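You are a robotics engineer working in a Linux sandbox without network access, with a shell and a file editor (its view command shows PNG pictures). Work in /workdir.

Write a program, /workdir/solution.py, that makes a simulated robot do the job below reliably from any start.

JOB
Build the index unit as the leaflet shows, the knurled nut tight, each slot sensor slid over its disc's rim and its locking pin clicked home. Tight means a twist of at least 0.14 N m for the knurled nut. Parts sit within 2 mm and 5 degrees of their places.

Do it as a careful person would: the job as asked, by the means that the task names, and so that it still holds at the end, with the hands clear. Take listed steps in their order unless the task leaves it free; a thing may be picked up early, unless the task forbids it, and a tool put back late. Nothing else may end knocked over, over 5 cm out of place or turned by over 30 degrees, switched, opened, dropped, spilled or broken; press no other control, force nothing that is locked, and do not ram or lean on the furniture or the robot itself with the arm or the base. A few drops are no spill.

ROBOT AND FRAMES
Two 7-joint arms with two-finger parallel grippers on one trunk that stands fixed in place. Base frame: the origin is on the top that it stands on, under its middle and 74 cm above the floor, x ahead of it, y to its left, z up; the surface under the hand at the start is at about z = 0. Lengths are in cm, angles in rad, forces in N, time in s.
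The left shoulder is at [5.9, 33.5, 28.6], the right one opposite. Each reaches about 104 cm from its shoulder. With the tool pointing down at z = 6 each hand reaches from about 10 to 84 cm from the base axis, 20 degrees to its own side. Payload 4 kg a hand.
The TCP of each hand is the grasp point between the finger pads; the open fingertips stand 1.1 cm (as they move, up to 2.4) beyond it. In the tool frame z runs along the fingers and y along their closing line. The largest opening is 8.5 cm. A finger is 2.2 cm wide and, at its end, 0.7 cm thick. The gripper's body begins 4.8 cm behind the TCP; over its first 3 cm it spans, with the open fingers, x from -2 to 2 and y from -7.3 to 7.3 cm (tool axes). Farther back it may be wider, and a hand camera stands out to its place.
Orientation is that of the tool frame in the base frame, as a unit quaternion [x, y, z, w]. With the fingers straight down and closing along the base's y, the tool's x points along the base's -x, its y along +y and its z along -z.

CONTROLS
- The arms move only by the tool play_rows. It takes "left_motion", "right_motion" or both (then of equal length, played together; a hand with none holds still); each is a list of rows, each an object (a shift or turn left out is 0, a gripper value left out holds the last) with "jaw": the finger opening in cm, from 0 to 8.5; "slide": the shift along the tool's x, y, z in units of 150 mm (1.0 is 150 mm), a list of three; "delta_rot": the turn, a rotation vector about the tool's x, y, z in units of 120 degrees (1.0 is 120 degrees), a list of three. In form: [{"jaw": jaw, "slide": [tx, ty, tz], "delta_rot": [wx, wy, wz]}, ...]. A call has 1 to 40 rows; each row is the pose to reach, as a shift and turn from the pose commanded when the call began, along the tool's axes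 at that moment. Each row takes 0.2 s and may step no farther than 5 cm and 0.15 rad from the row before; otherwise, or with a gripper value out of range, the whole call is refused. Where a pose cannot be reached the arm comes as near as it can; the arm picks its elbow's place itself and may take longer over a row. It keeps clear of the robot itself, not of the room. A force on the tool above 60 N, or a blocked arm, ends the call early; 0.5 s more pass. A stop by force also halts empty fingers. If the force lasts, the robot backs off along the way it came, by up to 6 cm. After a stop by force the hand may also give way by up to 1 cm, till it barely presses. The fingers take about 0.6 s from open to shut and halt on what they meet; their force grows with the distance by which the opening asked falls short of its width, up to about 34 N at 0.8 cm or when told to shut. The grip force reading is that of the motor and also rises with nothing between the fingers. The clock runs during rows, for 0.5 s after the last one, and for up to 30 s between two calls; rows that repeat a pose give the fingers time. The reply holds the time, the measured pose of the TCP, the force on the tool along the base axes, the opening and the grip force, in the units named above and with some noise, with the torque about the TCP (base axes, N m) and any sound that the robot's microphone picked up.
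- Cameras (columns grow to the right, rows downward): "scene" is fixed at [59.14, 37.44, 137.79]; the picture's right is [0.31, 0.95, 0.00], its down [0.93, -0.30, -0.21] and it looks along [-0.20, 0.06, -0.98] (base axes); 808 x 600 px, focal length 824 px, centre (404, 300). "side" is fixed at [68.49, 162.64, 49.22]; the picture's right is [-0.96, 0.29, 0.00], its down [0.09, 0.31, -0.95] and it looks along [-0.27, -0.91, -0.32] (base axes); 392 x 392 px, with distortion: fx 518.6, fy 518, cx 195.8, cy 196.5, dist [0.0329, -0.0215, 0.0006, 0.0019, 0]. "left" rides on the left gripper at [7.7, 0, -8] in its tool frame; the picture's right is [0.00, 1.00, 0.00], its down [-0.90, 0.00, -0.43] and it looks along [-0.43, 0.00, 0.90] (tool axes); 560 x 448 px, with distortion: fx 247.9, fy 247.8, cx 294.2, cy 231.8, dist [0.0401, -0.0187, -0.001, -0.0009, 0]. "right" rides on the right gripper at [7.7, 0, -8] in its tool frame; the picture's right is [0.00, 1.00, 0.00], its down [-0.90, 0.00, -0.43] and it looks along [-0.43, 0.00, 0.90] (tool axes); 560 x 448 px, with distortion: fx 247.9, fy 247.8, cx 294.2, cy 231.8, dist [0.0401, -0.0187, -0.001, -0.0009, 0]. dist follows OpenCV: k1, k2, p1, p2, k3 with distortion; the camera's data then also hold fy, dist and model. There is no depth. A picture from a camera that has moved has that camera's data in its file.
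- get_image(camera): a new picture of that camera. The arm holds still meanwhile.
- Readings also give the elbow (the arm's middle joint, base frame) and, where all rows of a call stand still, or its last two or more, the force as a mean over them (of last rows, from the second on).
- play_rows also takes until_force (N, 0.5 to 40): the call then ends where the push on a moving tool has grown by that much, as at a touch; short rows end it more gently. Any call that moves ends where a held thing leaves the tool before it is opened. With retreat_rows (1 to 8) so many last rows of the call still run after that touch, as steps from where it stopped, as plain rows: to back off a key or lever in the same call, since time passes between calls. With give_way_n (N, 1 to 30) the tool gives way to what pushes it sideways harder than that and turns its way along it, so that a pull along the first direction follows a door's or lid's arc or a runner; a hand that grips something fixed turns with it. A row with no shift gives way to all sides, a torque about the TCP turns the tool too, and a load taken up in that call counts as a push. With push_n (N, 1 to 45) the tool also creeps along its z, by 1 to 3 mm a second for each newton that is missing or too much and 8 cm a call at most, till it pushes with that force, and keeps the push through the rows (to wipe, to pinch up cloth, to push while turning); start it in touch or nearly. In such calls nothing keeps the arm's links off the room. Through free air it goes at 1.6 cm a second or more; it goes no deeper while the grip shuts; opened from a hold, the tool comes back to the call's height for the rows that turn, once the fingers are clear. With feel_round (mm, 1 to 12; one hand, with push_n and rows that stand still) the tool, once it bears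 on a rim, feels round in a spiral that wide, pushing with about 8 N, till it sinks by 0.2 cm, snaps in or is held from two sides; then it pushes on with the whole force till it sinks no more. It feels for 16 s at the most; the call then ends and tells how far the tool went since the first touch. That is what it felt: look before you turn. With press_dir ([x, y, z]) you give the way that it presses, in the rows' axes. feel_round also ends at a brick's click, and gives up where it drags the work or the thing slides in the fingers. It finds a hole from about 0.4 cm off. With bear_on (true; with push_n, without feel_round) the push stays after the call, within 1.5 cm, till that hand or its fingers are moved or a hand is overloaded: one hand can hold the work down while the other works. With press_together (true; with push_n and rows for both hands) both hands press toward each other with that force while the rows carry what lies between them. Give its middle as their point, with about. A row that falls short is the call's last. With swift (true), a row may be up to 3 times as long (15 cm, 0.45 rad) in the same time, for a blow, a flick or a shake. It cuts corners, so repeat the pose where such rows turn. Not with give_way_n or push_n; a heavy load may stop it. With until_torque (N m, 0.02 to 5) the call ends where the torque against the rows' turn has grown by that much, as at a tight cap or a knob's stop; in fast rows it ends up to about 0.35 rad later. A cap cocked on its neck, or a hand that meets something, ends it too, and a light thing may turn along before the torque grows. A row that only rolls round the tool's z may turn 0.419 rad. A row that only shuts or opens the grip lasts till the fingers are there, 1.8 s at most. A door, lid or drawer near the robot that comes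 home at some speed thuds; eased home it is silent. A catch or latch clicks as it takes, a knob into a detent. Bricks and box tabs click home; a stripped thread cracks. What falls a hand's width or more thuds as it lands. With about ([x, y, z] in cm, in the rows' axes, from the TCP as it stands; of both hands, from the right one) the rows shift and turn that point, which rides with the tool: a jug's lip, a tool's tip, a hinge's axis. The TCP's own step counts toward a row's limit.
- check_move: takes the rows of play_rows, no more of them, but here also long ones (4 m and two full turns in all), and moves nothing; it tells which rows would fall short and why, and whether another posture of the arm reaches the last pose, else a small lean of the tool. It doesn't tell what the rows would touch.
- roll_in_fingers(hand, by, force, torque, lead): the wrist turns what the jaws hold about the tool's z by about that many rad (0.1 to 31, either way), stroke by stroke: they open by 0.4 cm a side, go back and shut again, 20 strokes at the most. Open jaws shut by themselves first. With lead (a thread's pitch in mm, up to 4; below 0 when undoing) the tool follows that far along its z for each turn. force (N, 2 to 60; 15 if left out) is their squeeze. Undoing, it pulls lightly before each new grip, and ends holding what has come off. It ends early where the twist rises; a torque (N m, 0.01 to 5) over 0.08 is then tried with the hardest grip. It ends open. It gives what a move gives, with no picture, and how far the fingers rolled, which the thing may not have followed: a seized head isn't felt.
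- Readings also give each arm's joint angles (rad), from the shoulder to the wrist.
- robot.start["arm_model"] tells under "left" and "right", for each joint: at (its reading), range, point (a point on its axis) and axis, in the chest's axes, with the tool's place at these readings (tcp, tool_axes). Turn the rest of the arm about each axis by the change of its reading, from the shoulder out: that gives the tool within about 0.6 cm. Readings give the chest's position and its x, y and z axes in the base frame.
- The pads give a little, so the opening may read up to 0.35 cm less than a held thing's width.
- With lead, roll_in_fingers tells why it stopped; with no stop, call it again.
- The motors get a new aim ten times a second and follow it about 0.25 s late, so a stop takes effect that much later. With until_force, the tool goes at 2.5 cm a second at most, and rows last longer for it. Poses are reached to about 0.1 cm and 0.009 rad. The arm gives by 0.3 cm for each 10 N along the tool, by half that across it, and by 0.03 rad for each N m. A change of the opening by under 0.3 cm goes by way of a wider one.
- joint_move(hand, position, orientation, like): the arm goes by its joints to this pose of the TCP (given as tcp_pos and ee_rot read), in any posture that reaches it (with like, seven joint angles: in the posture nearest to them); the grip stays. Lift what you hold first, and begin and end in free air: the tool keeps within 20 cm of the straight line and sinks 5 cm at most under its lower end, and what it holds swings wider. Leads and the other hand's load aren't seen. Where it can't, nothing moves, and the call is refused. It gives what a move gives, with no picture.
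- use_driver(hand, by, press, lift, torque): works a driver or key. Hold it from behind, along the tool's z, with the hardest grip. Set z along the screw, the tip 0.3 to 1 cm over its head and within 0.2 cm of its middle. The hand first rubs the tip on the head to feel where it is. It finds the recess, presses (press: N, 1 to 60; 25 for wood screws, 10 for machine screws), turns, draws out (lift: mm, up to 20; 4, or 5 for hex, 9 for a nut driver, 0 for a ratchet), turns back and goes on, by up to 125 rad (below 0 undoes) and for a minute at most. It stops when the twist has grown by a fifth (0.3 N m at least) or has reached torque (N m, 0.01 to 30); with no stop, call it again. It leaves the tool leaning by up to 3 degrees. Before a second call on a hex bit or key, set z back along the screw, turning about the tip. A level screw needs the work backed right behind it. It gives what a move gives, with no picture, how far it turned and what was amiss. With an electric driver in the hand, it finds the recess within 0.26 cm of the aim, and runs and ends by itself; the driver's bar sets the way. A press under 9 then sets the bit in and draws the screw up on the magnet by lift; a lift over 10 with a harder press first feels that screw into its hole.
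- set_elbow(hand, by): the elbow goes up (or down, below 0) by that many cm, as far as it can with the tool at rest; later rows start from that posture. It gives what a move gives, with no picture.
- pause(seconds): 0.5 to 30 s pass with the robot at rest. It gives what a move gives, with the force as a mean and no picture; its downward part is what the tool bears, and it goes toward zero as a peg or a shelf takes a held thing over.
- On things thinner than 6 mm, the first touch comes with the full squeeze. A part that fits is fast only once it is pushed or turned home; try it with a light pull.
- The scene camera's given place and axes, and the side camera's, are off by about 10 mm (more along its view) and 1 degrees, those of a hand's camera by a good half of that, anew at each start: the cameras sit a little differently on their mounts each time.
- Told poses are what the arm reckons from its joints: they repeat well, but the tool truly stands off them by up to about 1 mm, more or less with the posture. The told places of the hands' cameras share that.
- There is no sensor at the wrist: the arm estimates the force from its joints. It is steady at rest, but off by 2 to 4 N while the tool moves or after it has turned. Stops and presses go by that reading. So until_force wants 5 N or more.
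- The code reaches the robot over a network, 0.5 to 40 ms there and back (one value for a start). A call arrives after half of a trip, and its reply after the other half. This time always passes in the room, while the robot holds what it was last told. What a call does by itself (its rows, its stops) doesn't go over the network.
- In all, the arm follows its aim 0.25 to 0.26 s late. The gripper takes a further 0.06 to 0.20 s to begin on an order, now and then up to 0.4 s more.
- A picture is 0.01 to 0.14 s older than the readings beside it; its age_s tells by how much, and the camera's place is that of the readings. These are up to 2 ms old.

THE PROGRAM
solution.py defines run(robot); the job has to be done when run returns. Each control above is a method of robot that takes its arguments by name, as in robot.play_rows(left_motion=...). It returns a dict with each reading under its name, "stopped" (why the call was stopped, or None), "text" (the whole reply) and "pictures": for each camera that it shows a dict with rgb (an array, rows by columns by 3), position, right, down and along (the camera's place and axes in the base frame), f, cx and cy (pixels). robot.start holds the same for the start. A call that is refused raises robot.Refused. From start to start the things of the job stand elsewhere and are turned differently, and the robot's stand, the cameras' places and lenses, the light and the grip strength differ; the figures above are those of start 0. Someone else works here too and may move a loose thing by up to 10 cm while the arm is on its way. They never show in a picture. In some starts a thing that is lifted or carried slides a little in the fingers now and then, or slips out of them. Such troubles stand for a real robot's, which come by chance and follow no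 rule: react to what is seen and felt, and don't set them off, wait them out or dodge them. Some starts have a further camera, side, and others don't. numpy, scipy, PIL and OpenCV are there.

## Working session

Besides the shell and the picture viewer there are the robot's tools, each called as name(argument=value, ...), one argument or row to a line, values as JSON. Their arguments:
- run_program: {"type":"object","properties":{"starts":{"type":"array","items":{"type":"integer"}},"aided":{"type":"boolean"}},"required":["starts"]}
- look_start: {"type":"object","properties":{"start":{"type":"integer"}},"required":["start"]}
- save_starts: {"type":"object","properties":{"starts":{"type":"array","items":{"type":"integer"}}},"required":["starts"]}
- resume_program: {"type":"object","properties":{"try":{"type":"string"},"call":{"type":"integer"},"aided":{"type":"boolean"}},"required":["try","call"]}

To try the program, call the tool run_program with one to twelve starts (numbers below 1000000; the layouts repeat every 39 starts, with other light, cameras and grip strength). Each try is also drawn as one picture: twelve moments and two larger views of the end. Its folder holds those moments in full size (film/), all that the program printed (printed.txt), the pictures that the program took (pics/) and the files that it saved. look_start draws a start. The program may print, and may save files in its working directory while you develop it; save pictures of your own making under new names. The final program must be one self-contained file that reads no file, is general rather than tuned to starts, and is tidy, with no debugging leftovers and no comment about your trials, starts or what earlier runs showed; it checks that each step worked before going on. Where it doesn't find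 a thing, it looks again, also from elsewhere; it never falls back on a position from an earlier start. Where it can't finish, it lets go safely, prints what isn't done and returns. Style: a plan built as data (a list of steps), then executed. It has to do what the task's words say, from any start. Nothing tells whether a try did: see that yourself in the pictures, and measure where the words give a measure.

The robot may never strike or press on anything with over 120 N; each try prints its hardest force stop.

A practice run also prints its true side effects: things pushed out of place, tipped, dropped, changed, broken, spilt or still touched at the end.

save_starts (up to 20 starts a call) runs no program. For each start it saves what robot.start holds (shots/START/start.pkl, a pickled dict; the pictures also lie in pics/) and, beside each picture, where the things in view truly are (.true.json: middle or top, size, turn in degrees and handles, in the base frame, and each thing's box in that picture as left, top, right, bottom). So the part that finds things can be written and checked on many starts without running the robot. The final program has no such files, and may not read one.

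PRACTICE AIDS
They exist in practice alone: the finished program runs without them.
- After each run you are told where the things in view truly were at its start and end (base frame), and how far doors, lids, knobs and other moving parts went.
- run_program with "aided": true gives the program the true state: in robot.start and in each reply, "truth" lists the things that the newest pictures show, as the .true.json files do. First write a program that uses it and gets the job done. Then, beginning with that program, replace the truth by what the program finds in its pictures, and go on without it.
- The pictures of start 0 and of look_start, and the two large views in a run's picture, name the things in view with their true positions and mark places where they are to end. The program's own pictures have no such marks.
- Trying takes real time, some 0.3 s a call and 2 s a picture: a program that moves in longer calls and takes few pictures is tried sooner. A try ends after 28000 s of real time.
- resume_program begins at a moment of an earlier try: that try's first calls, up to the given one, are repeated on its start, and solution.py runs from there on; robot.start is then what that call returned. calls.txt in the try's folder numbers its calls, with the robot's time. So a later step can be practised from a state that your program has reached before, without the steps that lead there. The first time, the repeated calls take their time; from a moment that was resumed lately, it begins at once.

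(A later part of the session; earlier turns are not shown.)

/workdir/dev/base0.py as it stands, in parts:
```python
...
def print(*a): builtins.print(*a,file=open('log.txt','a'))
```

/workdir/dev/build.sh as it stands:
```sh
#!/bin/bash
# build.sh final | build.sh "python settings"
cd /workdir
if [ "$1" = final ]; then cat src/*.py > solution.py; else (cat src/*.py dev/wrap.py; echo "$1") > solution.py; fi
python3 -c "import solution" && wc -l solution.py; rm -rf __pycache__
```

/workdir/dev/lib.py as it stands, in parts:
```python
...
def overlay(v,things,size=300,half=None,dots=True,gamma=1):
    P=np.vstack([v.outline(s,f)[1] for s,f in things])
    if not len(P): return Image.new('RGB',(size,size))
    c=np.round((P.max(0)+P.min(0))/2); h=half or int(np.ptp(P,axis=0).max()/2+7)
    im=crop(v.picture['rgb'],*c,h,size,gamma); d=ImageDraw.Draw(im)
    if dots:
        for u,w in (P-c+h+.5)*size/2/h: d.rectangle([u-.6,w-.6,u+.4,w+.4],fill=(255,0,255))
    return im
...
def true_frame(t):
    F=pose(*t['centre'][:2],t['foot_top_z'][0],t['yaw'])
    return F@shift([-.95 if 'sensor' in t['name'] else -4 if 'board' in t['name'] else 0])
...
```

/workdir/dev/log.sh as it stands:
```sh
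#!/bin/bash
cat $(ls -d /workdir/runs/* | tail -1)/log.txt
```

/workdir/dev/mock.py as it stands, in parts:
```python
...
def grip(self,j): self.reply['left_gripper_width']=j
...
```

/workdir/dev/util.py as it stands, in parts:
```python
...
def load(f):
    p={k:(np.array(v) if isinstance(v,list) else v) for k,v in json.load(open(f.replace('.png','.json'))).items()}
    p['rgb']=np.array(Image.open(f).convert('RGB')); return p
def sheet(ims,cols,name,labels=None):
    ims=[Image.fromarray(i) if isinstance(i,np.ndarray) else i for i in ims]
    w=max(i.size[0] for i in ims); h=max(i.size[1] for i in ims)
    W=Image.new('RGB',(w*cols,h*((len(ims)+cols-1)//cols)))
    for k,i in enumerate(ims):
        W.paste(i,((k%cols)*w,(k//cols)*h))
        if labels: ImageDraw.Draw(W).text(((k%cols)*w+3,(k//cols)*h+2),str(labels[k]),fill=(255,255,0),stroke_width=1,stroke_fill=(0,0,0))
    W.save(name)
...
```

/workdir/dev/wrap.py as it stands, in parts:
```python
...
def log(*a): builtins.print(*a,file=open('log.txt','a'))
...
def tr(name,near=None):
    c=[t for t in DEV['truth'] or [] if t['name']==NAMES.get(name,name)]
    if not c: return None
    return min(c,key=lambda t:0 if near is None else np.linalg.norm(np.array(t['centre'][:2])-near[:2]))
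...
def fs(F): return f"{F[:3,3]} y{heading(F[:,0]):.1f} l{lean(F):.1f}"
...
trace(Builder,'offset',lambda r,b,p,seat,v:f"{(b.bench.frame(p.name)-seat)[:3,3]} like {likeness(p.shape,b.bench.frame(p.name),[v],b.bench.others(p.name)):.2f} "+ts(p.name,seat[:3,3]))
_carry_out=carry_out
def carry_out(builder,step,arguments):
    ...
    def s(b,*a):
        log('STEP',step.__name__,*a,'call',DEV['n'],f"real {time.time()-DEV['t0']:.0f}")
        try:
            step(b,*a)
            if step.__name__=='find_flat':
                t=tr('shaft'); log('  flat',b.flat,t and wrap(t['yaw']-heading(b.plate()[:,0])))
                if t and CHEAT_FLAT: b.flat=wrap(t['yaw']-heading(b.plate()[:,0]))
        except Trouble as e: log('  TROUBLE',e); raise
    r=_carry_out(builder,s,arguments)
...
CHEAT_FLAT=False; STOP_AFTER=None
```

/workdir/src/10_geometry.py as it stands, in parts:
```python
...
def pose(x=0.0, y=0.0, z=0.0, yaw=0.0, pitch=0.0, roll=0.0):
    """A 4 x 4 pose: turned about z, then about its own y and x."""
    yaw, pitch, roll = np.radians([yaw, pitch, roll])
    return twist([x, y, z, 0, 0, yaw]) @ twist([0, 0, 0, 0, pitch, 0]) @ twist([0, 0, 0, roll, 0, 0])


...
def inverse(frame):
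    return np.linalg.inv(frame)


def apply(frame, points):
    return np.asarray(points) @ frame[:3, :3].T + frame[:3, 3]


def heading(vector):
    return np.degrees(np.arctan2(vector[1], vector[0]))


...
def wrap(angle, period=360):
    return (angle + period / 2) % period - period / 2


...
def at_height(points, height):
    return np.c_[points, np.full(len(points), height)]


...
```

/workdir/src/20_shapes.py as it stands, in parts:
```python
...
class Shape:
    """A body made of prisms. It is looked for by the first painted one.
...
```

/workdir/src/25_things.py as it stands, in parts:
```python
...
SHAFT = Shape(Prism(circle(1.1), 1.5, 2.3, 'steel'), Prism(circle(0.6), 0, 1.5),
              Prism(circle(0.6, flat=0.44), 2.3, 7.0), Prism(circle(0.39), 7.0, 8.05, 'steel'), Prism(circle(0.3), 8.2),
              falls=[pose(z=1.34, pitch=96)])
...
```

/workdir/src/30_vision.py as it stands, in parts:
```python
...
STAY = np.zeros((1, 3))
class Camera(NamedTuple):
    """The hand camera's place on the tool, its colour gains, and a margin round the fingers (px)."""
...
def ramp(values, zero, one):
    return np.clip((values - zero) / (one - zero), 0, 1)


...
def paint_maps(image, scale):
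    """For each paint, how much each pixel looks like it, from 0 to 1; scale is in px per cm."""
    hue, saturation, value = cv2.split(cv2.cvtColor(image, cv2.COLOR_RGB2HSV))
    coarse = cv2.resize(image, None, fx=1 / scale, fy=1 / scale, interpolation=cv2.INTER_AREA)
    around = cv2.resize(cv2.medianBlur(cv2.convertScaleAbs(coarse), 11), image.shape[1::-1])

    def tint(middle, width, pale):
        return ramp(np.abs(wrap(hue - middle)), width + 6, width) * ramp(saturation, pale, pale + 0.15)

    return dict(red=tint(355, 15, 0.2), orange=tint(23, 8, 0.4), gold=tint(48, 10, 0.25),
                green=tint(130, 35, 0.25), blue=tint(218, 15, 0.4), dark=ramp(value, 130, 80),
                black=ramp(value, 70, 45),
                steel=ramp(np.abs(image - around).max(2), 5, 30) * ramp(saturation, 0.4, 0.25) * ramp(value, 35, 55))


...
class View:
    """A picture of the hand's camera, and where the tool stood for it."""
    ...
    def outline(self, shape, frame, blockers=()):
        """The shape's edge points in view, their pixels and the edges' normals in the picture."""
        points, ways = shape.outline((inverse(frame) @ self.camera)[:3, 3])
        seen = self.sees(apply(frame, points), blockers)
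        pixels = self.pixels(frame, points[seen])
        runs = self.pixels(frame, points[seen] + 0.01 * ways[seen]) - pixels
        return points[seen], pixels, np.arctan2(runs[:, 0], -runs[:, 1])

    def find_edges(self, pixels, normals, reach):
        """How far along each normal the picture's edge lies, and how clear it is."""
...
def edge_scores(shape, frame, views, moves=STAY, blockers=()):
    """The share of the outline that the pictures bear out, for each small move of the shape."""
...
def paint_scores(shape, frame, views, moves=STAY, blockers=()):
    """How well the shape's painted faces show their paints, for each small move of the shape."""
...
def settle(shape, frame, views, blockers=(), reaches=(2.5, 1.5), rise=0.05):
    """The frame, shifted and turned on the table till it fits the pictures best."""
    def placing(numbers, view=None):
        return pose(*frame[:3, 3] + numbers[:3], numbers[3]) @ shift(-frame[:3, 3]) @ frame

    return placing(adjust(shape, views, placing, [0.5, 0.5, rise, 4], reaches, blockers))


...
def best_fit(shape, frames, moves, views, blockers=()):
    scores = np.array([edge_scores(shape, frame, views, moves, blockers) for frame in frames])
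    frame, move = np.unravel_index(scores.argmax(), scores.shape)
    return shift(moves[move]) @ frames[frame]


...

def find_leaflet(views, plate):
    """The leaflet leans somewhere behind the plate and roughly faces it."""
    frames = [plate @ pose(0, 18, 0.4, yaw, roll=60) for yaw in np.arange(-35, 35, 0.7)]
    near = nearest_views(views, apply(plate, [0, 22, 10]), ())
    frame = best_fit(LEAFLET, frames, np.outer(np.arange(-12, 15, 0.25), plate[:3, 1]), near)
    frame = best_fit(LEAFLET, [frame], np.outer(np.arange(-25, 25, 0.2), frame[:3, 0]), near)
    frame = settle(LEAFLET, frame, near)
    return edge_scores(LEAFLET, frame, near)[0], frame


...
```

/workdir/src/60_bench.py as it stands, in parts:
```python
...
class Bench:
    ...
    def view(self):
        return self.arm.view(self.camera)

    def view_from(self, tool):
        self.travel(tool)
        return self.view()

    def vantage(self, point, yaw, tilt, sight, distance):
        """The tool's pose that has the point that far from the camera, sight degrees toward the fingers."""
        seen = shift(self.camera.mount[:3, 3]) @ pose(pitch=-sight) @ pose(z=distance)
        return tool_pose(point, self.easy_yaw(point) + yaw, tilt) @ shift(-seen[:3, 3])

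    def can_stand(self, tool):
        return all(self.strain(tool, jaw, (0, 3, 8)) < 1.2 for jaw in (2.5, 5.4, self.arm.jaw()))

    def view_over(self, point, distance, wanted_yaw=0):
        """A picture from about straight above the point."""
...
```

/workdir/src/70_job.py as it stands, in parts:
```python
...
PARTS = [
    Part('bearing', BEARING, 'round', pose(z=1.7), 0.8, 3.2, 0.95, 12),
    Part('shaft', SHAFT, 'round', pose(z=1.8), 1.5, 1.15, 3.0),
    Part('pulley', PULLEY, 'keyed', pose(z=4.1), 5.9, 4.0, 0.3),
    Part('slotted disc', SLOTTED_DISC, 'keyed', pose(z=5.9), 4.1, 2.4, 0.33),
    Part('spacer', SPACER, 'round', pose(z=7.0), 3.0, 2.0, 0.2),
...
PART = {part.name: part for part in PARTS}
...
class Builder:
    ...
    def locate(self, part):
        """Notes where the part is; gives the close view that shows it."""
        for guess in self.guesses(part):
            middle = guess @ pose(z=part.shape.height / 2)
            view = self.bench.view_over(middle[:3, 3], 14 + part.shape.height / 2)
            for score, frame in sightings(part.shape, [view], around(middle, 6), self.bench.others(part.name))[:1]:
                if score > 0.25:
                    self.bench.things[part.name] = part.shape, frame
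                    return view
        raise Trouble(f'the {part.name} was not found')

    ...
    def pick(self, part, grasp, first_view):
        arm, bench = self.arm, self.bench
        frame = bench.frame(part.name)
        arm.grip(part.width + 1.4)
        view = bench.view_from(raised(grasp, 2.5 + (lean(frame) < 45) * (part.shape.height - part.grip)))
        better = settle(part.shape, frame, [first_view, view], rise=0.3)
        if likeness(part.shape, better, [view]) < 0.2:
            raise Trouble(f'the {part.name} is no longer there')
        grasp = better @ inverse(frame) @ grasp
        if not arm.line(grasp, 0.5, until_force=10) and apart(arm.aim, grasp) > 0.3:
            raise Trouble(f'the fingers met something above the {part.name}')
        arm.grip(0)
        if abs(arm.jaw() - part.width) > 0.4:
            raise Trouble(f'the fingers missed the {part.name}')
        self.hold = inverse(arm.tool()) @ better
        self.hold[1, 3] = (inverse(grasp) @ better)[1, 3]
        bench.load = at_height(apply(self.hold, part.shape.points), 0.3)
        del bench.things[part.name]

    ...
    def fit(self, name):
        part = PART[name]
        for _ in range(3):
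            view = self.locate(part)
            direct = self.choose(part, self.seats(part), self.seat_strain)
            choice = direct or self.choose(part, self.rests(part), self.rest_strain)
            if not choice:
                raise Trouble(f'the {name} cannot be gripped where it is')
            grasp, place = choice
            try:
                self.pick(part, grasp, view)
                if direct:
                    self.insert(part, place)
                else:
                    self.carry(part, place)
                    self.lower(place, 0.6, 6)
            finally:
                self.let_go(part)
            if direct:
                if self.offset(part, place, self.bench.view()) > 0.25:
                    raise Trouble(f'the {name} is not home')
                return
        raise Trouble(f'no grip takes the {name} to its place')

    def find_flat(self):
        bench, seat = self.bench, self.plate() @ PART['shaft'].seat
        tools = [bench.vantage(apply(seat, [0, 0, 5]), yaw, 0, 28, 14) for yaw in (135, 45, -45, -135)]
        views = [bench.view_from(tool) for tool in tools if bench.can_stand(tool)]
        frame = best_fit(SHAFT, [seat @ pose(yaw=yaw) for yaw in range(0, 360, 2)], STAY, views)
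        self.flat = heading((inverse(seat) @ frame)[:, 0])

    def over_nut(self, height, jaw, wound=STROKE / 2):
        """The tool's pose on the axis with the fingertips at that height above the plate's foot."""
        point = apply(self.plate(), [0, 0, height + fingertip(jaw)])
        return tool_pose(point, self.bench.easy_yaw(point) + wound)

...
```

```bash
cd /workdir && dev/log.sh | grep -v '^   \.' | tail -n +18
```

```text
STEP fit bearing call 40 real 118
  sightings BEARING 0.86 [48.23 57.24  0.02] y-0.4 l0.0 (0s)
  locate [48.23 57.24  0.02] y-0.4 l0.0 TRUE [48.2, 57.3, 0.8] y12.0 t0 z0.0 (31s)
  choose [48.23 57.24  3.29] y-150 t0 -> [43.07 40.29  5.03] y-165 t0 (1s)
  pick hold [-0.    0.    3.27] (9s)
  held_pose [0. 0. 0.] [0. 0. 0.] (0s)
  lower gap -0.09 (7s)
  offset [ 0.    0.   -0.08] like 0.90 TRUE [43.1, 40.3, 2.5] y-3.0 t0 z1.7 (0s)
STEP fit shaft call 59 real 180
  sightings SHAFT 0.43 [30.71 30.75 -0.  ] y0.2 l0.0 | 0.08 [33.67 29.89  1.34] y60.0 l96.0 (0s)
  locate [30.71 30.75 -0.  ] y0.2 l0.0 TRUE [30.8, 30.8, 4.1] y108.0 t0 z0.0 (7s)
  choose [30.71 30.75  5.42] y-180 t0 -> [43.07 40.29  7.28] y-165 t0 (1s)
  pick hold [0.  0.  5.4] (13s)
  held_pose [0. 0. 0.] [0. 0. 0.] (0s)
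  lower gap -0.12 (6s)
  offset [0.   0.   0.16] like 0.37 TRUE [43.1, 40.3, 5.9] y123.0 t0 z1.8 (0s)
STEP find_flat call 77 real 219
  flat 7.083868304363598e-16 -102.00513242769415
STEP fit pulley call 77 real 219
  sightings PULLEY 0.79 [22.9  46.27 -0.01] y-0.2 l0.0 (0s)
  locate [22.9  46.27 -0.01] y-0.2 l0.0 TRUE [22.9, 46.3, 0.9] y-156.0 t0 z0.0 (10s)
  choose [22.9  46.51  2.71] y-90 t12 -> [43.24 40.12  6.88] y-225 t12 (1s)
  pick hold [ 0.32 -0.    2.68] (12s)
  held_pose [0. 0. 0.] [-0. -0. -0.] (0s)
  lower gap 4.68 (8s)
  lower gap 4.71 (5s)
  lower gap 4.69 (8s)
  lower gap 4.70 (6s)
  lower gap 4.69 (5s)
  lower gap 4.67 (5s)
  lower gap 4.71 (5s)
  lower gap 4.68 (6s)
  lower gap 4.71 (8s)
  lower gap 4.67 (8s)
  lower gap 4.67 (9s)
  lower gap -0.05 (21s)
  offset [0.   0.   0.06] like 0.66 TRUE [43.1, 40.4, 5.0] y117.0 t0 z4.1 (0s)
STEP fit slotted disc call 129 real 371
  sightings SLOTTED_DISC 0.32 [59.82 49.66  0.02] y0.8 l0.0 (0s)
  locate [59.82 49.66  0.02] y0.8 l0.0 TRUE [60.1, 49.7, 0.6] y-99.0 t0 z0.0 (3s)
  choose [59.82 49.66  2.73] y-134 t0 -> [43.07 40.29  8.67] y-222 t0 (1s)
  TROUBLE the slotted disc is no longer there
END 137 real 383
```

```bash
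cd /workdir/dev && cat >> lib.py <<'E'
NAMES={'bearing':'ball bearing','shaft':'index shaft','pulley':'timing pulley','spacer':'spacer ring','nut':'knurled nut','short sensor':'short slot sensor','tall sensor':'tall slot sensor','first pin':'locking pin','second pin':'locking pin'}
def recs(pat):
    out=[]
    for f in sorted(glob.glob(f'/workdir/runs/{pat}/views.pkl')):
        for k,r in enumerate(pickle.load(open(f,'rb'))): r['run']=f.split('/')[-2]; r['k']=k; out.append(r)
    return out
def V(r):
    return View(dict(r['pic'],rgb=cv2.imdecode(r['png'],1)),r['tool'],r['jaw'],Camera(*r['cam']))
def TR(r,name=None,near=None):
    name=name or r['part']; c=[t for t in r['truth'] or [] if t['name']==NAMES.get(name,name)]
    near=r['tool'][:3,3] if near is None else near
    return min(c,key=lambda t:np.linalg.norm(np.array(t['centre'][:2])-near[:2])) if c else None
E
cat util.py | head -40; cat > v1.py <<'E'
from lib import *
ims=[]
for r in recs('028*'):
    if r['part'] in('shaft','pulley'):
        t=TR(r); v=V(r); print(r['k'],r['who'][-1],t and t['yaw'])
        if t: ims.append(overlay(v,[(PART[r['part']].shape,true_frame(t))],280,dots=False,gamma=.7))
sheet(ims,4).save('/tmp/a.png')
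E
python3 v1.py
```

```text
import numpy as np, cv2, pickle, json, glob
from PIL import Image, ImageDraw
def proj(p,X):
    X=np.atleast_2d(np.array(X,float))-p['position']
    z=X@p['along']; x=X@p['right']/z; y=X@p['down']/z
    k1,k2,p1,p2,k3=p.get('dist',[0]*5); r2=x*x+y*y; g=1+k1*r2+k2*r2*r2+k3*r2**3
    xd=x*g+2*p1*x*y+p2*(r2+2*x*x); yd=y*g+p1*(r2+2*y*y)+2*p2*x*y
    return np.stack([p['f']*xd+p['cx'],p.get('fy',p['f'])*yd+p['cy']],1)
def load(f):
    p={k:(np.array(v) if isinstance(v,list) else v) for k,v in json.load(open(f.replace('.png','.json'))).items()}
    p['rgb']=np.array(Image.open(f).convert('RGB')); return p
def sheet(ims,cols,name,labels=None):
    ims=[Image.fromarray(i) if isinstance(i,np.ndarray) else i for i in ims]
    w=max(i.size[0] for i in ims); h=max(i.size[1] for i in ims)
    W=Image.new('RGB',(w*cols,h*((len(ims)+cols-1)//cols)))
    for k,i in enumerate(ims):
        W.paste(i,((k%cols)*w,(k//cols)*h))
        if labels: ImageDraw.Draw(W).text(((k%cols)*w+3,(k//cols)*h+2),str(labels[k]),fill=(255,255,0),stroke_width=1,stroke_fill=(0,0,0))
    W.save(name)
def crop(rgb,u,v,h,size,gamma=1):
    im=Image.fromarray((255*(rgb/255.)**gamma).astype(np.uint8))
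    u=int(round(u));v=int(round(v))
    return im.crop((u-h,v-h,u+h,v+h)).resize((size,size),Image.BICUBIC)
22 locate 108.0
23 pick 108.0
24 carry 123.0
25 fit 123.0
26 locate -156.0
27 pick -156.0
28 carry 70.0
29 fit 117.0Traceback (most recent call last):
  File "/workdir/dev/v1.py", line 7, in <module>
    sheet(ims,4).save('/tmp/a.png')
    ~~~~~^^^^^^^
TypeError: sheet() missing 1 required positional argument: 'name'
```

View /tmp/a.png

```text
The path /tmp/a.png does not exist. Please provide a valid path.
```

```bash
cd /workdir/dev && sed -i "s|sheet(ims,4).save('/tmp/a.png')|sheet(ims,4,'/tmp/a.png')|" v1.py && python3 v1.py >/dev/null
```

```text
(no output)
```

View /tmp/a.png

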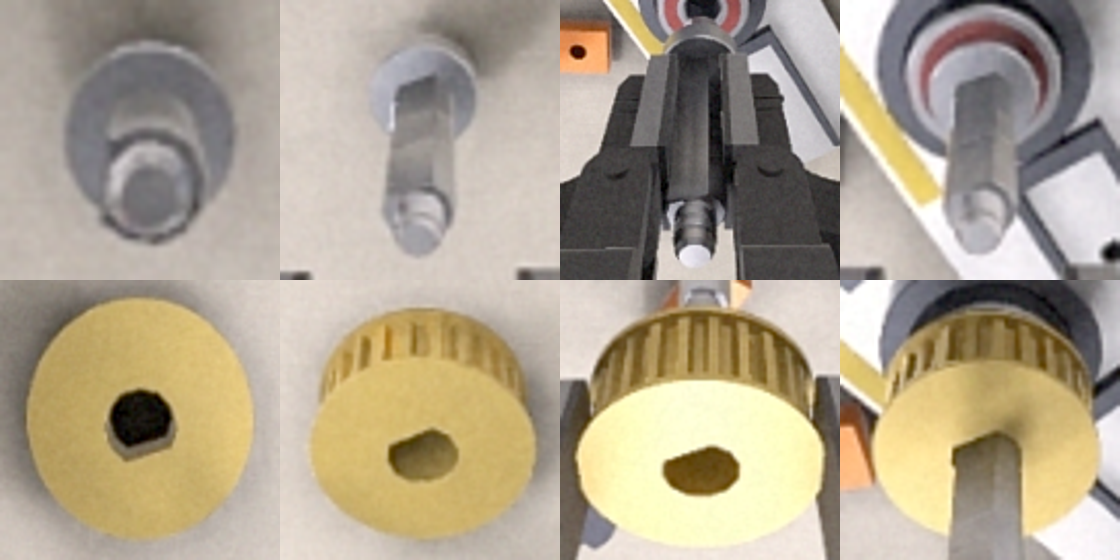

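```bash
cd /workdir && python3 - <<'E'
p='src/30_vision.py'; s=open(p).read()
s=s.replace('''def find_leaflet(''','''def find_turn(shape, frame, views, blockers=()):
    """The frame of a round thing, turned till its flat or notch fits the pictures."""
    return best_fit(shape, [frame @ pose(yaw=yaw) for yaw in range(0, 360, 2)], STAY, views, blockers)


def find_leaflet(''')
open(p,'w').write(s)
p='src/70_job.py'; s=open(p).read()
s=s.replace('''        grasp = better @ inverse(frame) @ grasp
''','''        grasp = better @ inverse(frame) @ grasp
        if part.kind == 'keyed':
            better = find_turn(part.shape, better, [first_view, view])
''')
s=s.replace('''                if score > 0.25:
''','''                if score > 0.25:
                    if part.kind == 'keyed':
                        frame = find_turn(part.shape, frame, [view])
''')
s=s.replace('''        tools = [bench.vantage(apply(seat, [0, 0, 5]), yaw, 0, 28, 14) for yaw in (135, 45, -45, -135)]
        views = [bench.view_from(tool) for tool in tools if bench.can_stand(tool)]
        frame = best_fit(SHAFT, [seat @ pose(yaw=yaw) for yaw in range(0, 360, 2)], STAY, views)
''','''        self.arm.grip(6)
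        views = [bench.view_from(self.over_nut(6.5, 6, yaw)) for yaw in (144, 72, 0, -72, -144)]
        views += [bench.view_over(apply(seat, [0, 0, 7]), 10, yaw) for yaw in (-90, 90)]
        frame = find_turn(SHAFT, seat, views)
''')
open(p,'w').write(s)
p='dev/wrap.py'; s=open(p).read()
s=s.replace("_carry_out=carry_out","""_find_turn=find_turn
def find_turn(shape,frame,*a):
    F=_find_turn(shape,frame,*a); t=tr([p.name for p in PARTS if p.shape is shape][0])
    e=t and wrap(heading(F[:,0])-t['yaw']); log('  find_turn',fs(F),'err',e)
    return F@pose(yaw=-e) if t and CHEAT_FLAT else F
_carry_out=carry_out""")
a=s.index("            if step.__name__=='find_flat'"); b=s.index("        except Trouble as e")
s=s[:a]+s[b:]
open(p,'w').write(s)
E
dev/build.sh "CHEAT_FLAT=True;ATTEMPTS=2"
```

```text
1252 solution.py
```

run_program(
  starts=[25],
  aided=true,
)

```text
start 25: the program ran to its end; ended at 399 s after 206 calls; force stops 0; side effects: none; picture: runs/029_start25/film.png
truly, at the start (base frame, cm): ball bearing middle [48.2, 57.3, 0.8], turned 12.0 degrees; index shaft middle [30.8, 30.8, 4.1], turned 108.0 degrees; timing pulley middle [22.9, 46.3, 0.9], turned -156.0 degrees; slotted disc middle [56.3, 50.1, 0.6], turned -100.0 degrees; spacer ring middle [30.3, 48.7, 0.5], turned -89.0 degrees; home disc middle [34.9, 58.7, 0.6], turned -112.0 degrees; short slot sensor middle [30.9, 40.8, 2.8], turned -177.0 degrees; tall slot sensor middle [38.7, 45.9, 3.9], turned -79.0 degrees; knurled nut middle [42.9, 54.0, 0.7], turned -67.0 degrees; locking pin middle [39.7, 28.7, 1.8], turned -80.0 degrees; locking pin middle [16.1, 25.2, 1.8], turned 36.0 degrees; index unit leaflet middle [57.1, 22.2, 13.3], turned -130.0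 degrees; shaft board middle [32.2, 22.3, 1.1], turned -135.0 degrees
truly, at the end (base frame, cm): ball bearing middle [43.1, 40.3, 2.5], turned -3.0 degrees; index shaft middle [43.1, 40.3, 5.9], turned 120.0 degrees; timing pulley middle [43.1, 40.3, 5.0], turned 121.0 degrees; slotted disc middle [43.2, 40.3, 6.5], turned 120.0 degrees; spacer ring middle [43.2, 40.3, 7.5], turned -104.0 degrees; home disc middle [43.1, 40.3, 8.6], turned 121.0 degrees; short slot sensor middle [30.9, 40.8, 2.8], turned -177.0 degrees; tall slot sensor middle [38.7, 45.9, 3.9], turned -79.0 degrees; knurled nut middle [42.9, 54.0, 0.7], turned -67.0 degrees; locking pin middle [39.7, 28.7, 1.8], turned -80.0 degrees; locking pin middle [16.1, 25.2, 1.8], turned 36.0 degrees
Stopped, since there is no free way. Not done: put the home disc on the shaft; set the nut on the thread; run the nut down; tighten the nut; turn the notch toward the stripe; slide the short sensor in; slide the tall sensor in; pin the short sensor; pin the tall sensor
```

```bash
cd /workdir && dev/log.sh | grep -v '^   \.' | grep -v 'held_pose\|sightings\|pick hold' | tail -n +15
```

```text
STEP find_flat call 77 real 204
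  find_turn [43.08 40.29  1.87] y123.1 l0.0 err 3.056892336969895
STEP fit pulley call 94 real 244
  find_turn [22.87 46.29  0.01] y-156.0 l0.0 err 0.01763189055333214
  locate [22.87 46.29  0.01] y-156.0 l0.0 TRUE [22.9, 46.3, 0.9] y-156.0 t0 z0.0 (14s)
  choose [22.9  46.52  2.72] y-96 t12 -> [43.32 40.29  6.88] y-180 t12 (1s)
  find_turn [22.88 46.29  0.05] y-156.3 l0.0 err -0.31843692624138953
  lower gap -0.03 (14s)
  offset [ 0.    0.   -0.02] like 0.67 TRUE [43.1, 40.3, 5.0] y121.0 t0 z4.1 (0s)
STEP fit slotted disc call 115 real 298
  find_turn [56.22 50.03  0.02] y-70.1 l0.0 err 29.852726882494608
  locate [56.22 50.03  0.02] y-100.0 l0.0 TRUE [56.3, 50.1, 0.6] y-100.0 t0 z0.0 (2s)
  choose [56.22 50.03  2.73] y-100 t0 -> [43.08 40.29  8.68] y-240 t0 (1s)
  find_turn [56.22 50.04 -0.03] y-100.4 l0.0 err -0.42099017470690114
  lower gap -0.13 (11s)
  offset [ 0.    0.   -0.22] like 0.42 TRUE [43.2, 40.3, 6.5] y120.0 t0 z5.9 (0s)
STEP fit spacer call 133 real 337
  locate [30.2  48.67 -0.  ] y0.2 l0.0 TRUE [30.3, 48.7, 0.5] y-89.0 t0 z0.0 (4s)
  choose [30.2  48.67  2.6 ] y-150 t0 -> [43.08 40.29  9.67] y-165 t0 (1s)
  lower gap -0.16 (9s)
  offset [ 0.    0.   -0.14] like 0.58 TRUE [43.2, 40.3, 7.5] y-104.0 t0 z7.0 (0s)
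STEP fit home disc call 153 real 369
  find_turn [34.88 58.63  0.  ] y-112.0 l0.0 err -0.002049986034421636
  locate [34.88 58.63  0.  ] y-112.0 l0.0 TRUE [34.9, 58.7, 0.6] y-112.0 t0 z0.0 (4s)
  choose [34.88 58.63  2.72] y-82 t0 -> [43.08 40.29 10.78] y-210 t0 (1s)
  find_turn [34.88 58.63 -0.  ] y-111.8 l0.0 err 0.1948628316819736
  lower gap -0.07 (7s)
  TROUBLE the home disc is not in its place
STEP fit home disc call 172 real 402
  TROUBLE there is no free way
END 206 real 458
```

```bash
cd /workdir/dev && cat > v1.py <<'E'
from lib import *
ims=[]
for r in recs('029*'):
    if r['part'] in('home disc','slotted disc','spacer') and r['who'][-1] in('fit','carry'):
        t=TR(r); v=V(r); sh=PART[r['part']].shape
        F=r['things']['plate']@pose(z=t['foot_top_z'][0],yaw=t['yaw']+135)
        print(r['k'],r['who'][-1],t and t['yaw'],edge_scores(sh,F,[v]),paint_scores(sh,F,[v]))
        if t: ims.append(overlay(v,[(sh,F)],330,dots=True,gamma=.8))
sheet(ims[::2]+ims[1::2],3,'/tmp/a.png')
E
python3 v1.py
```

```text
39 carry 120.0 [0.517] [0.746]
40 fit 120.0 [0.311] [0.841]
43 carry -104.0 [0.602] [0.963]
44 fit -104.0 [0.46] [0.698]
47 carry 121.0 [0.534] [0.591]
48 fit 121.0 [0.399] [0.052]
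```

View /tmp/a.png

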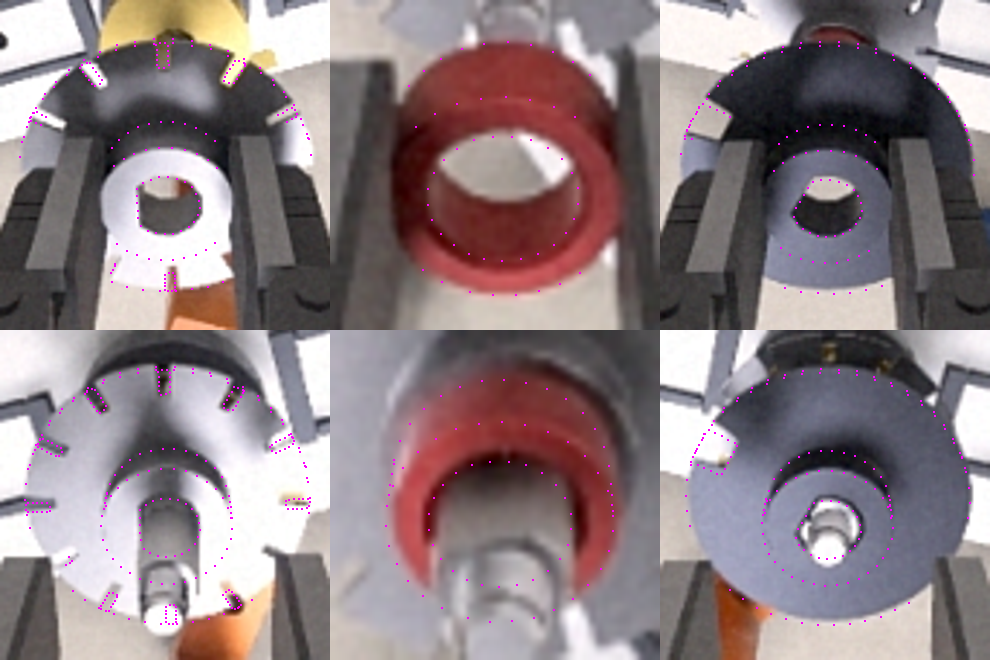

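```bash
cd /workdir && python3 - <<'E'
p='src/30_vision.py'; s=open(p).read()
s=s.replace("black=ramp(value, 70, 45),","black=0.6 * ramp(value, 70, 45) + 0.4 * ramp(value, 160, 110) * ramp(saturation, 0.5, 0.35),")
open(p,'w').write(s)
p='src/70_job.py'; s=open(p).read()
s=s.replace('''        bench.load = at_height(''','''        bench.view()
        bench.load = at_height(''')
open(p,'w').write(s)
E
dev/build.sh "CHEAT_FLAT=True;ATTEMPTS=2"
```

```text
1253 solution.py
```

run_program(
  starts=[25,20],
  aided=true,
)

```text
start 25: the program ran to its end; ended at 409 s after 216 calls; force stops 0; side effects: none; picture: runs/030_start25/film.png
truly, at the start (base frame, cm): ball bearing middle [48.2, 57.3, 0.8], turned 12.0 degrees; index shaft middle [30.8, 30.8, 4.1], turned 108.0 degrees; timing pulley middle [22.9, 46.3, 0.9], turned -156.0 degrees; slotted disc middle [56.3, 50.1, 0.6], turned -100.0 degrees; spacer ring middle [30.3, 48.7, 0.5], turned -89.0 degrees; home disc middle [34.9, 58.7, 0.6], turned -112.0 degrees; short slot sensor middle [30.9, 40.8, 2.8], turned -177.0 degrees; tall slot sensor middle [38.7, 45.9, 3.9], turned -79.0 degrees; knurled nut middle [42.9, 54.0, 0.7], turned -67.0 degrees; locking pin middle [39.7, 28.7, 1.8], turned -80.0 degrees; locking pin middle [16.1, 25.2, 1.8], turned 36.0 degrees; index unit leaflet middle [57.1, 22.2, 13.3], turned -130.0 degrees; shaft board middle [32.2, 22.3, 1.1], turned -135.0 degrees
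truly, at the end (base frame, cm): ball bearing middle [43.1, 40.3, 2.5], turned -3.0 degrees; index shaft middle [43.1, 40.3, 5.9], turned 124.0 degrees; timing pulley middle [43.1, 40.3, 5.0], turned 124.0 degrees; slotted disc middle [43.2, 40.3, 6.5], turned 124.0 degrees; spacer ring middle [43.2, 40.3, 7.5], turned -104.0 degrees; home disc middle [43.2, 40.3, 8.6], turned 124.0 degrees; short slot sensor middle [30.9, 40.8, 2.8], turned -177.0 degrees; tall slot sensor middle [38.7, 45.9, 3.9], turned -79.0 degrees; knurled nut middle [42.9, 54.0, 0.7], turned -67.0 degrees; locking pin middle [39.7, 28.7, 1.8], turned -80.0 degrees; locking pin middle [16.1, 25.2, 1.8], turned 36.0 degrees; shaft board middle [32.2, 22.3, 1.1], turned -135.0 degrees; index unit leaflet middle [57.1, 22.2, 13.3], turned -130.0 degrees
Stopped, since there is no free way. Not done: put the home disc on the shaft; set the nut on the thread; run the nut down; tighten the nut; turn the notch toward the stripe; slide the short sensor in; slide the tall sensor in; pin the short sensor; pin the tall sensor

start 20: the program ran to its end; ended at 445 s after 246 calls; force stops 0; side effects: none; picture: runs/030_start20/film.png
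truly, at the start (base frame, cm): ball bearing middle [52.0, 73.5, 0.8], turned 21.0 degrees; index shaft middle [50.2, 36.4, 4.1], turned -170.0 degrees; timing pulley middle [42.3, 56.8, 0.9], turned -104.0 degrees; slotted disc middle [38.7, 63.5, 0.6], turned -40.0 degrees; spacer ring middle [64.3, 53.6, 0.5], turned -15.0 degrees; home disc middle [56.8, 63.9, 0.6], turned -75.0 degrees; short slot sensor middle [21.9, 44.1, 2.8], turned 3.0 degrees; tall slot sensor middle [34.7, 35.2, 3.9], turned 63.0 degrees; knurled nut middle [43.0, 68.6, 0.7], turned 167.0 degrees; locking pin middle [60.7, 49.3, 1.8], turned 61.0 degrees; locking pin middle [57.7, 46.1, 1.8], turned 21.0 degrees; shaft board middle [39.2, 29.3, 1.1], turned -135.0 degrees
truly, at the end (base frame, cm): ball bearing middle [50.2, 47.4, 2.5], turned 6.0 degrees; index shaft middle [50.2, 47.4, 5.9], turned -165.0 degrees; timing pulley middle [50.2, 47.4, 5.0], turned -164.0 degrees; slotted disc middle [50.2, 47.4, 6.5], turned -165.0 degrees; spacer ring middle [50.2, 47.4, 7.5], turned -16.0 degrees; home disc middle [50.2, 47.4, 8.6], turned -165.0 degrees; short slot sensor middle [21.9, 44.1, 2.8], turned 3.0 degrees; tall slot sensor middle [34.7, 35.2, 3.9], turned 63.0 degrees; knurled nut middle [43.0, 68.6, 0.7], turned 167.0 degrees; locking pin middle [60.7, 49.3, 1.8], turned 61.0 degrees; locking pin middle [57.7, 46.1, 1.8], turned 21.0 degrees; shaft board middle [39.2, 29.3, 1.1], turned -135.0 degrees; index unit leaflet middle [68.5, 29.1, 13.3], turned -123.0 degrees
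Stopped, since a move was refused: it found no way there; nothing moved. Not done: put the home disc on the shaft; set the nut on the thread; run the nut down; tighten the nut; turn the notch toward the stripe; slide the short sensor in; slide the tall sensor in; pin the short sensor; pin the tall sensor
```

```bash
cd /workdir; for r in runs/030*; do echo $r; grep 'TROUBLE\|find_turn' $r/log.txt | cut -c1-70; grep -v '^   \.' $r/log.txt | grep -v 'held_pose\|sightings\|pick hold' | sed -n '/STEP fit nut/,$p'; done
```

```text
runs/030_start20
  find_turn [50.23 47.32  1.91] y-161.0 l0.0 err 3.9738009600846453
  find_turn [42.36 56.74 -0.  ] y-111.8 l0.0 err -7.846664568163305
  find_turn [42.37 56.73  0.01] y-110.3 l0.0 err -6.273913364258533
  find_turn [38.83 63.5   0.02] y-69.3 l0.0 err -29.317060731453182
  find_turn [38.81 63.5  -0.05] y-40.1 l0.0 err -0.05501927635137349
  find_turn [56.86 63.84 -0.02] y-75.3 l0.0 err -0.28295291086874386
  find_turn [56.87 63.83 -0.03] y-75.0 l0.0 err -0.03518388090375879
  TROUBLE the home disc is not home
  TROUBLE a move was refused: it found no way there; nothing moved
runs/030_start25
  find_turn [43.07 40.29  1.84] y-12.9 l0.0 err -136.94655557904977
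  find_turn [22.88 46.29 -0.01] y-159.9 l0.0 err -3.9151045670025155
  find_turn [22.89 46.28 -0.  ] y-160.1 l0.0 err -4.068846285556447
  find_turn [56.22 50.02 -0.01] y-100.1 l0.0 err -0.1479415219606608
  find_turn [56.22 50.03 -0.07] y-100.3 l0.0 err -0.2953397465717842
  find_turn [34.86 58.6  -0.02] y-112.3 l0.0 err -0.34487100236418655
  find_turn [34.86 58.6  -0.08] y-112.0 l0.0 err 0.03862835594355829
  TROUBLE the home disc is not home
  TROUBLE there is no free way
```

```bash
cd /workdir && grep offset runs/030*/log.txt | cut -c1-140; grep -B4 'TROUBLE a move' runs/030_start20/log.txt | cut -c1-120; tail -3 runs/030_start20/calls.txt | cut -c1-400
```

```text
runs/030_start20/log.txt:  offset [ 0.    0.   -0.12] like 0.88 TRUE [50.2, 47.4, 2.5] y6.0 t0 z1.7 (0s)
runs/030_start20/log.txt:  offset [0.   0.   0.02] like 0.41 TRUE [50.2, 47.4, 5.9] y-165.0 t0 z1.8 (0s)
runs/030_start20/log.txt:  offset [ 0.   0.  -0.1] like 0.59 TRUE [50.2, 47.4, 5.0] y-164.0 t0 z4.1 (0s)
runs/030_start20/log.txt:  offset [ 0.    0.   -0.14] like 0.37 TRUE [50.2, 47.4, 6.5] y-165.0 t0 z5.9 (0s)
runs/030_start20/log.txt:  offset [0.   0.   0.02] like 0.54 TRUE [50.2, 47.4, 7.5] y-16.0 t0 z7.0 (0s)
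runs/030_start20/log.txt:  offset [ 0.    0.   -0.26] like 0.39 TRUE [50.2, 47.4, 8.6] y-165.0 t0 z8.0 (0s)
runs/030_start25/log.txt:  offset [ 0.   0.  -0.2] like 0.90 TRUE [43.1, 40.3, 2.5] y-3.0 t0 z1.7 (0s)
runs/030_start25/log.txt:  offset [ 0.    0.   -0.04] like 0.40 TRUE [43.1, 40.3, 5.9] y124.0 t0 z1.8 (0s)
runs/030_start25/log.txt:  offset [0. 0. 0.] like 0.60 TRUE [43.1, 40.3, 5.0] y125.0 t0 z4.1 (0s)
runs/030_start25/log.txt:  offset [ 0.    0.   -0.22] like 0.38 TRUE [43.2, 40.3, 6.5] y124.0 t0 z5.9 (0s)
runs/030_start25/log.txt:  offset [ 0.    0.   -0.08] like 0.60 TRUE [43.1, 40.3, 7.5] y-104.0 t0 z7.0 (0s)
runs/030_start25/log.txt:  offset [ 0.   0.  -0.3] like 0.24 TRUE [43.2, 40.3, 8.6] y124.0 t0 z8.0 (0s)
   . view 82 call 244 survey
  sightings HOME_DISC 0.14 [ 5.61 -7.08 -0.01] y0.4 l0.0 | 0.12 [76.8  65.35 -0.  ] y-0.0 l0.0 (2s)
   . 245 444.7 swing  [39.33 22.64 25.21] y-230 t6 err [-0.03  0.04 -0.03] F [0.7, 2.4, 1.1] 0.12 w 3.35   TRUE [50.2, 4
   . 246 444.7 swing  [ 7.66 -9.16 12.  ] y-61 t-20 err [31.64 31.84 13.18] F [0.7, 2.4, 1.1] 0.12 w 3.35   TRUE [50.2, 
  TROUBLE a move was refused: it found no way there; nothing moved
243 434.6 s joint_move
244 434.6 s get_image
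245 444.7 s joint_move
```

```bash
cd /workdir/dev && cat > v1.py <<'E'
from lib import *
ims=[]
for r in recs('030*'):
    if r['who'][-1]=='find_flat':
        t=TR(r,'shaft'); v=V(r); sh=SHAFT
        F=r['things']['plate']@pose(z=1.75,yaw=t['yaw']+135)
        if t: ims.append(overlay(v,[(sh,F)],220,dots=False,gamma=.9))
sheet(ims[:5]+ims[7:12]+ims[5:7]+ims[12:],5,'/tmp/a.png')
E
python3 v1.py
```

```text
(no output)
```

View /tmp/a.png

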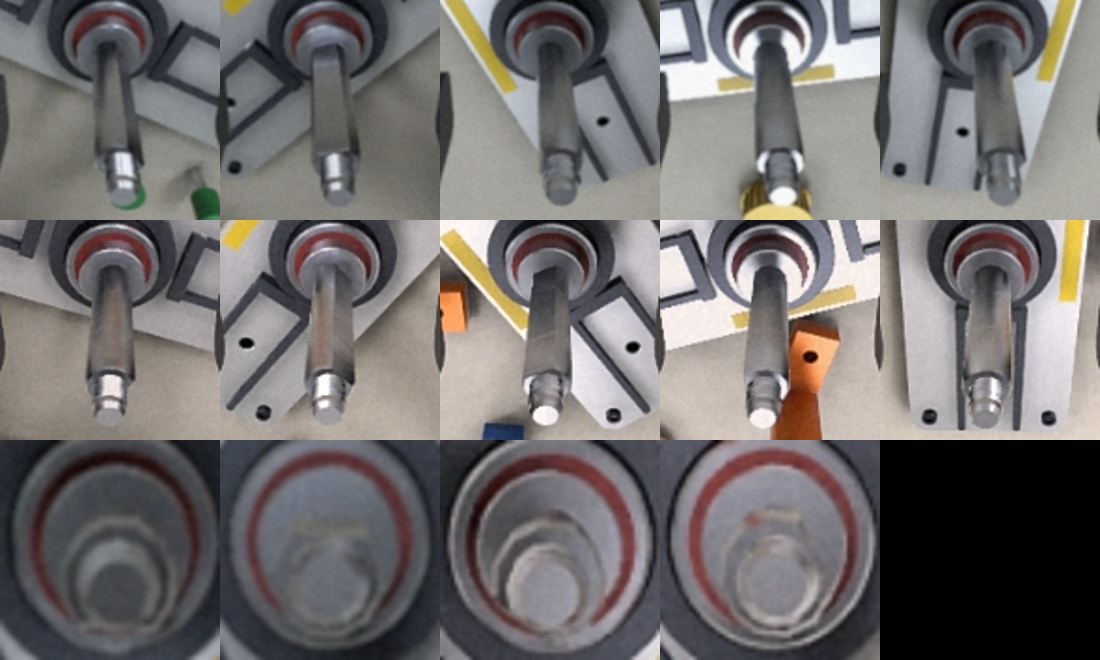

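```bash
cd /workdir/dev && cat > t8.py <<'E'
from lib import *
from scipy.ndimage import gaussian_filter1d
import itertools
def closeness(shape,frame,views,sig=.8):
    tot=0;n=0
    for v in views:
        _,px,nm=v.outline(shape,frame); o,w=v.find_edges(px,nm,2); tot+=np.sum(w*np.exp(-(o/sig)**2)); n+=len(o)
    return tot/n
def dense(p,k=3):
    import copy; p=copy.copy(p); c=p.corners; sides=np.roll(c,-1,0)-c; L=np.linalg.norm(sides,axis=1); sides/=L[:,None]
    run=np.arange(p.spacing/k/2,L.sum(),p.spacing/k); s=np.searchsorted(np.cumsum(L),run); p.rim=c[s]+sides[s]*(run-(np.cumsum(L)-L)[s])[:,None]; p.rim_ways=sides[s]; return p
R=recs(sys.argv[1]); groups={}
for r in R:
    if r['who'][-1]=='find_flat' and r['tool'][2,3]<9: groups.setdefault((r['run'],'shaft'),[]).append(r)
    if r['part'] in('pulley','slotted disc') and r['who'][-1] in('locate','pick'): groups.setdefault((r['run'],r['part']),[]).append(r)
for (run,name),g in groups.items():
    sh=PART[name].shape; t=TR(g[0],name)
    for gg in ([g] if name=='shaft' else [g[:1],g[:2],g[:3]]):
        vs=[V(r) for r in gg]; F=true_frame(t); F=settle(sh,F,vs,rise=.3); F=pose(*F[:3,3],t['yaw']); out=[]
        for s2 in (sh,Shape(*map(dense,sh.prisms))):
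          for f in (lambda *a:edge_scores(*a)[0],closeness):
            ys=np.arange(-180,180,2); sc=gaussian_filter1d([f(s2,F@pose(yaw=y),vs) for y in ys],1.5,mode='wrap')
            far=sc[np.abs(ys)>20].max(); out.append(f"{ys[sc.argmax()]:4d} ({(sc[np.abs(ys)<=10].max()-far)/np.std(sc):.1f})")
        print(run,name[:6],len(vs),*out)
E
python3 t8.py '0[23][09]_start2*'
```

```text
029_start25 shaft 5   -2 (2.0)    0 (1.8)   -2 (2.4)    0 (1.8)
029_start25 pulley 1    2 (1.2)    0 (1.5)    2 (1.3)    2 (1.6)
029_start25 pulley 2    2 (1.2)    2 (1.7)    0 (1.3)    2 (1.8)
029_start25 pulley 2    2 (1.2)    2 (1.7)    0 (1.3)    2 (1.8)
029_start25 slotte 1    0 (0.2)    0 (0.1)    0 (0.4)    0 (0.2)
029_start25 slotte 2    0 (0.3)    0 (0.2)    0 (0.4)    0 (0.2)
029_start25 slotte 2    0 (0.3)    0 (0.2)    0 (0.4)    0 (0.2)
030_start20 shaft 5    0 (2.4)    0 (2.0)    0 (2.4)    0 (2.0)
030_start20 pulley 1   -2 (1.2)    0 (1.7)    0 (1.4)    0 (1.7)
030_start20 pulley 2    0 (1.4)    0 (1.8)    0 (1.7)    0 (1.9)
030_start20 pulley 3   -2 (1.5)   -2 (1.4)    0 (1.8)   -2 (1.4)
030_start20 slotte 1    0 (0.2)    0 (0.3)    0 (0.3)    0 (0.4)
030_start20 slotte 2    0 (0.2)    0 (0.5)    0 (0.3)    0 (0.5)
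030_start20 slotte 3    0 (0.2)    0 (0.5)    0 (0.3)    0 (0.5)
030_start25 shaft 5   -2 (2.2)   -2 (1.9)   -2 (2.6)   -2 (2.8)
030_start25 pulley 1   -4 (1.5)   -2 (1.8)   -2 (1.8)    0 (1.9)
030_start25 pulley 2   -2 (1.2)   -2 (1.0)    0 (1.6)   -2 (1.3)
030_start25 pulley 3    0 (1.4)   -4 (1.6)    0 (1.7)    0 (1.8)
030_start25 slotte 1    0 (0.2)    0 (0.4)    0 (0.3)    0 (0.3)
030_start25 slotte 2    0 (0.2)    0 (0.0)    0 (0.3)    0 (0.1)
030_start25 slotte 3    0 (0.3)    0 (0.0)    0 (0.4)    0 (0.1)
```

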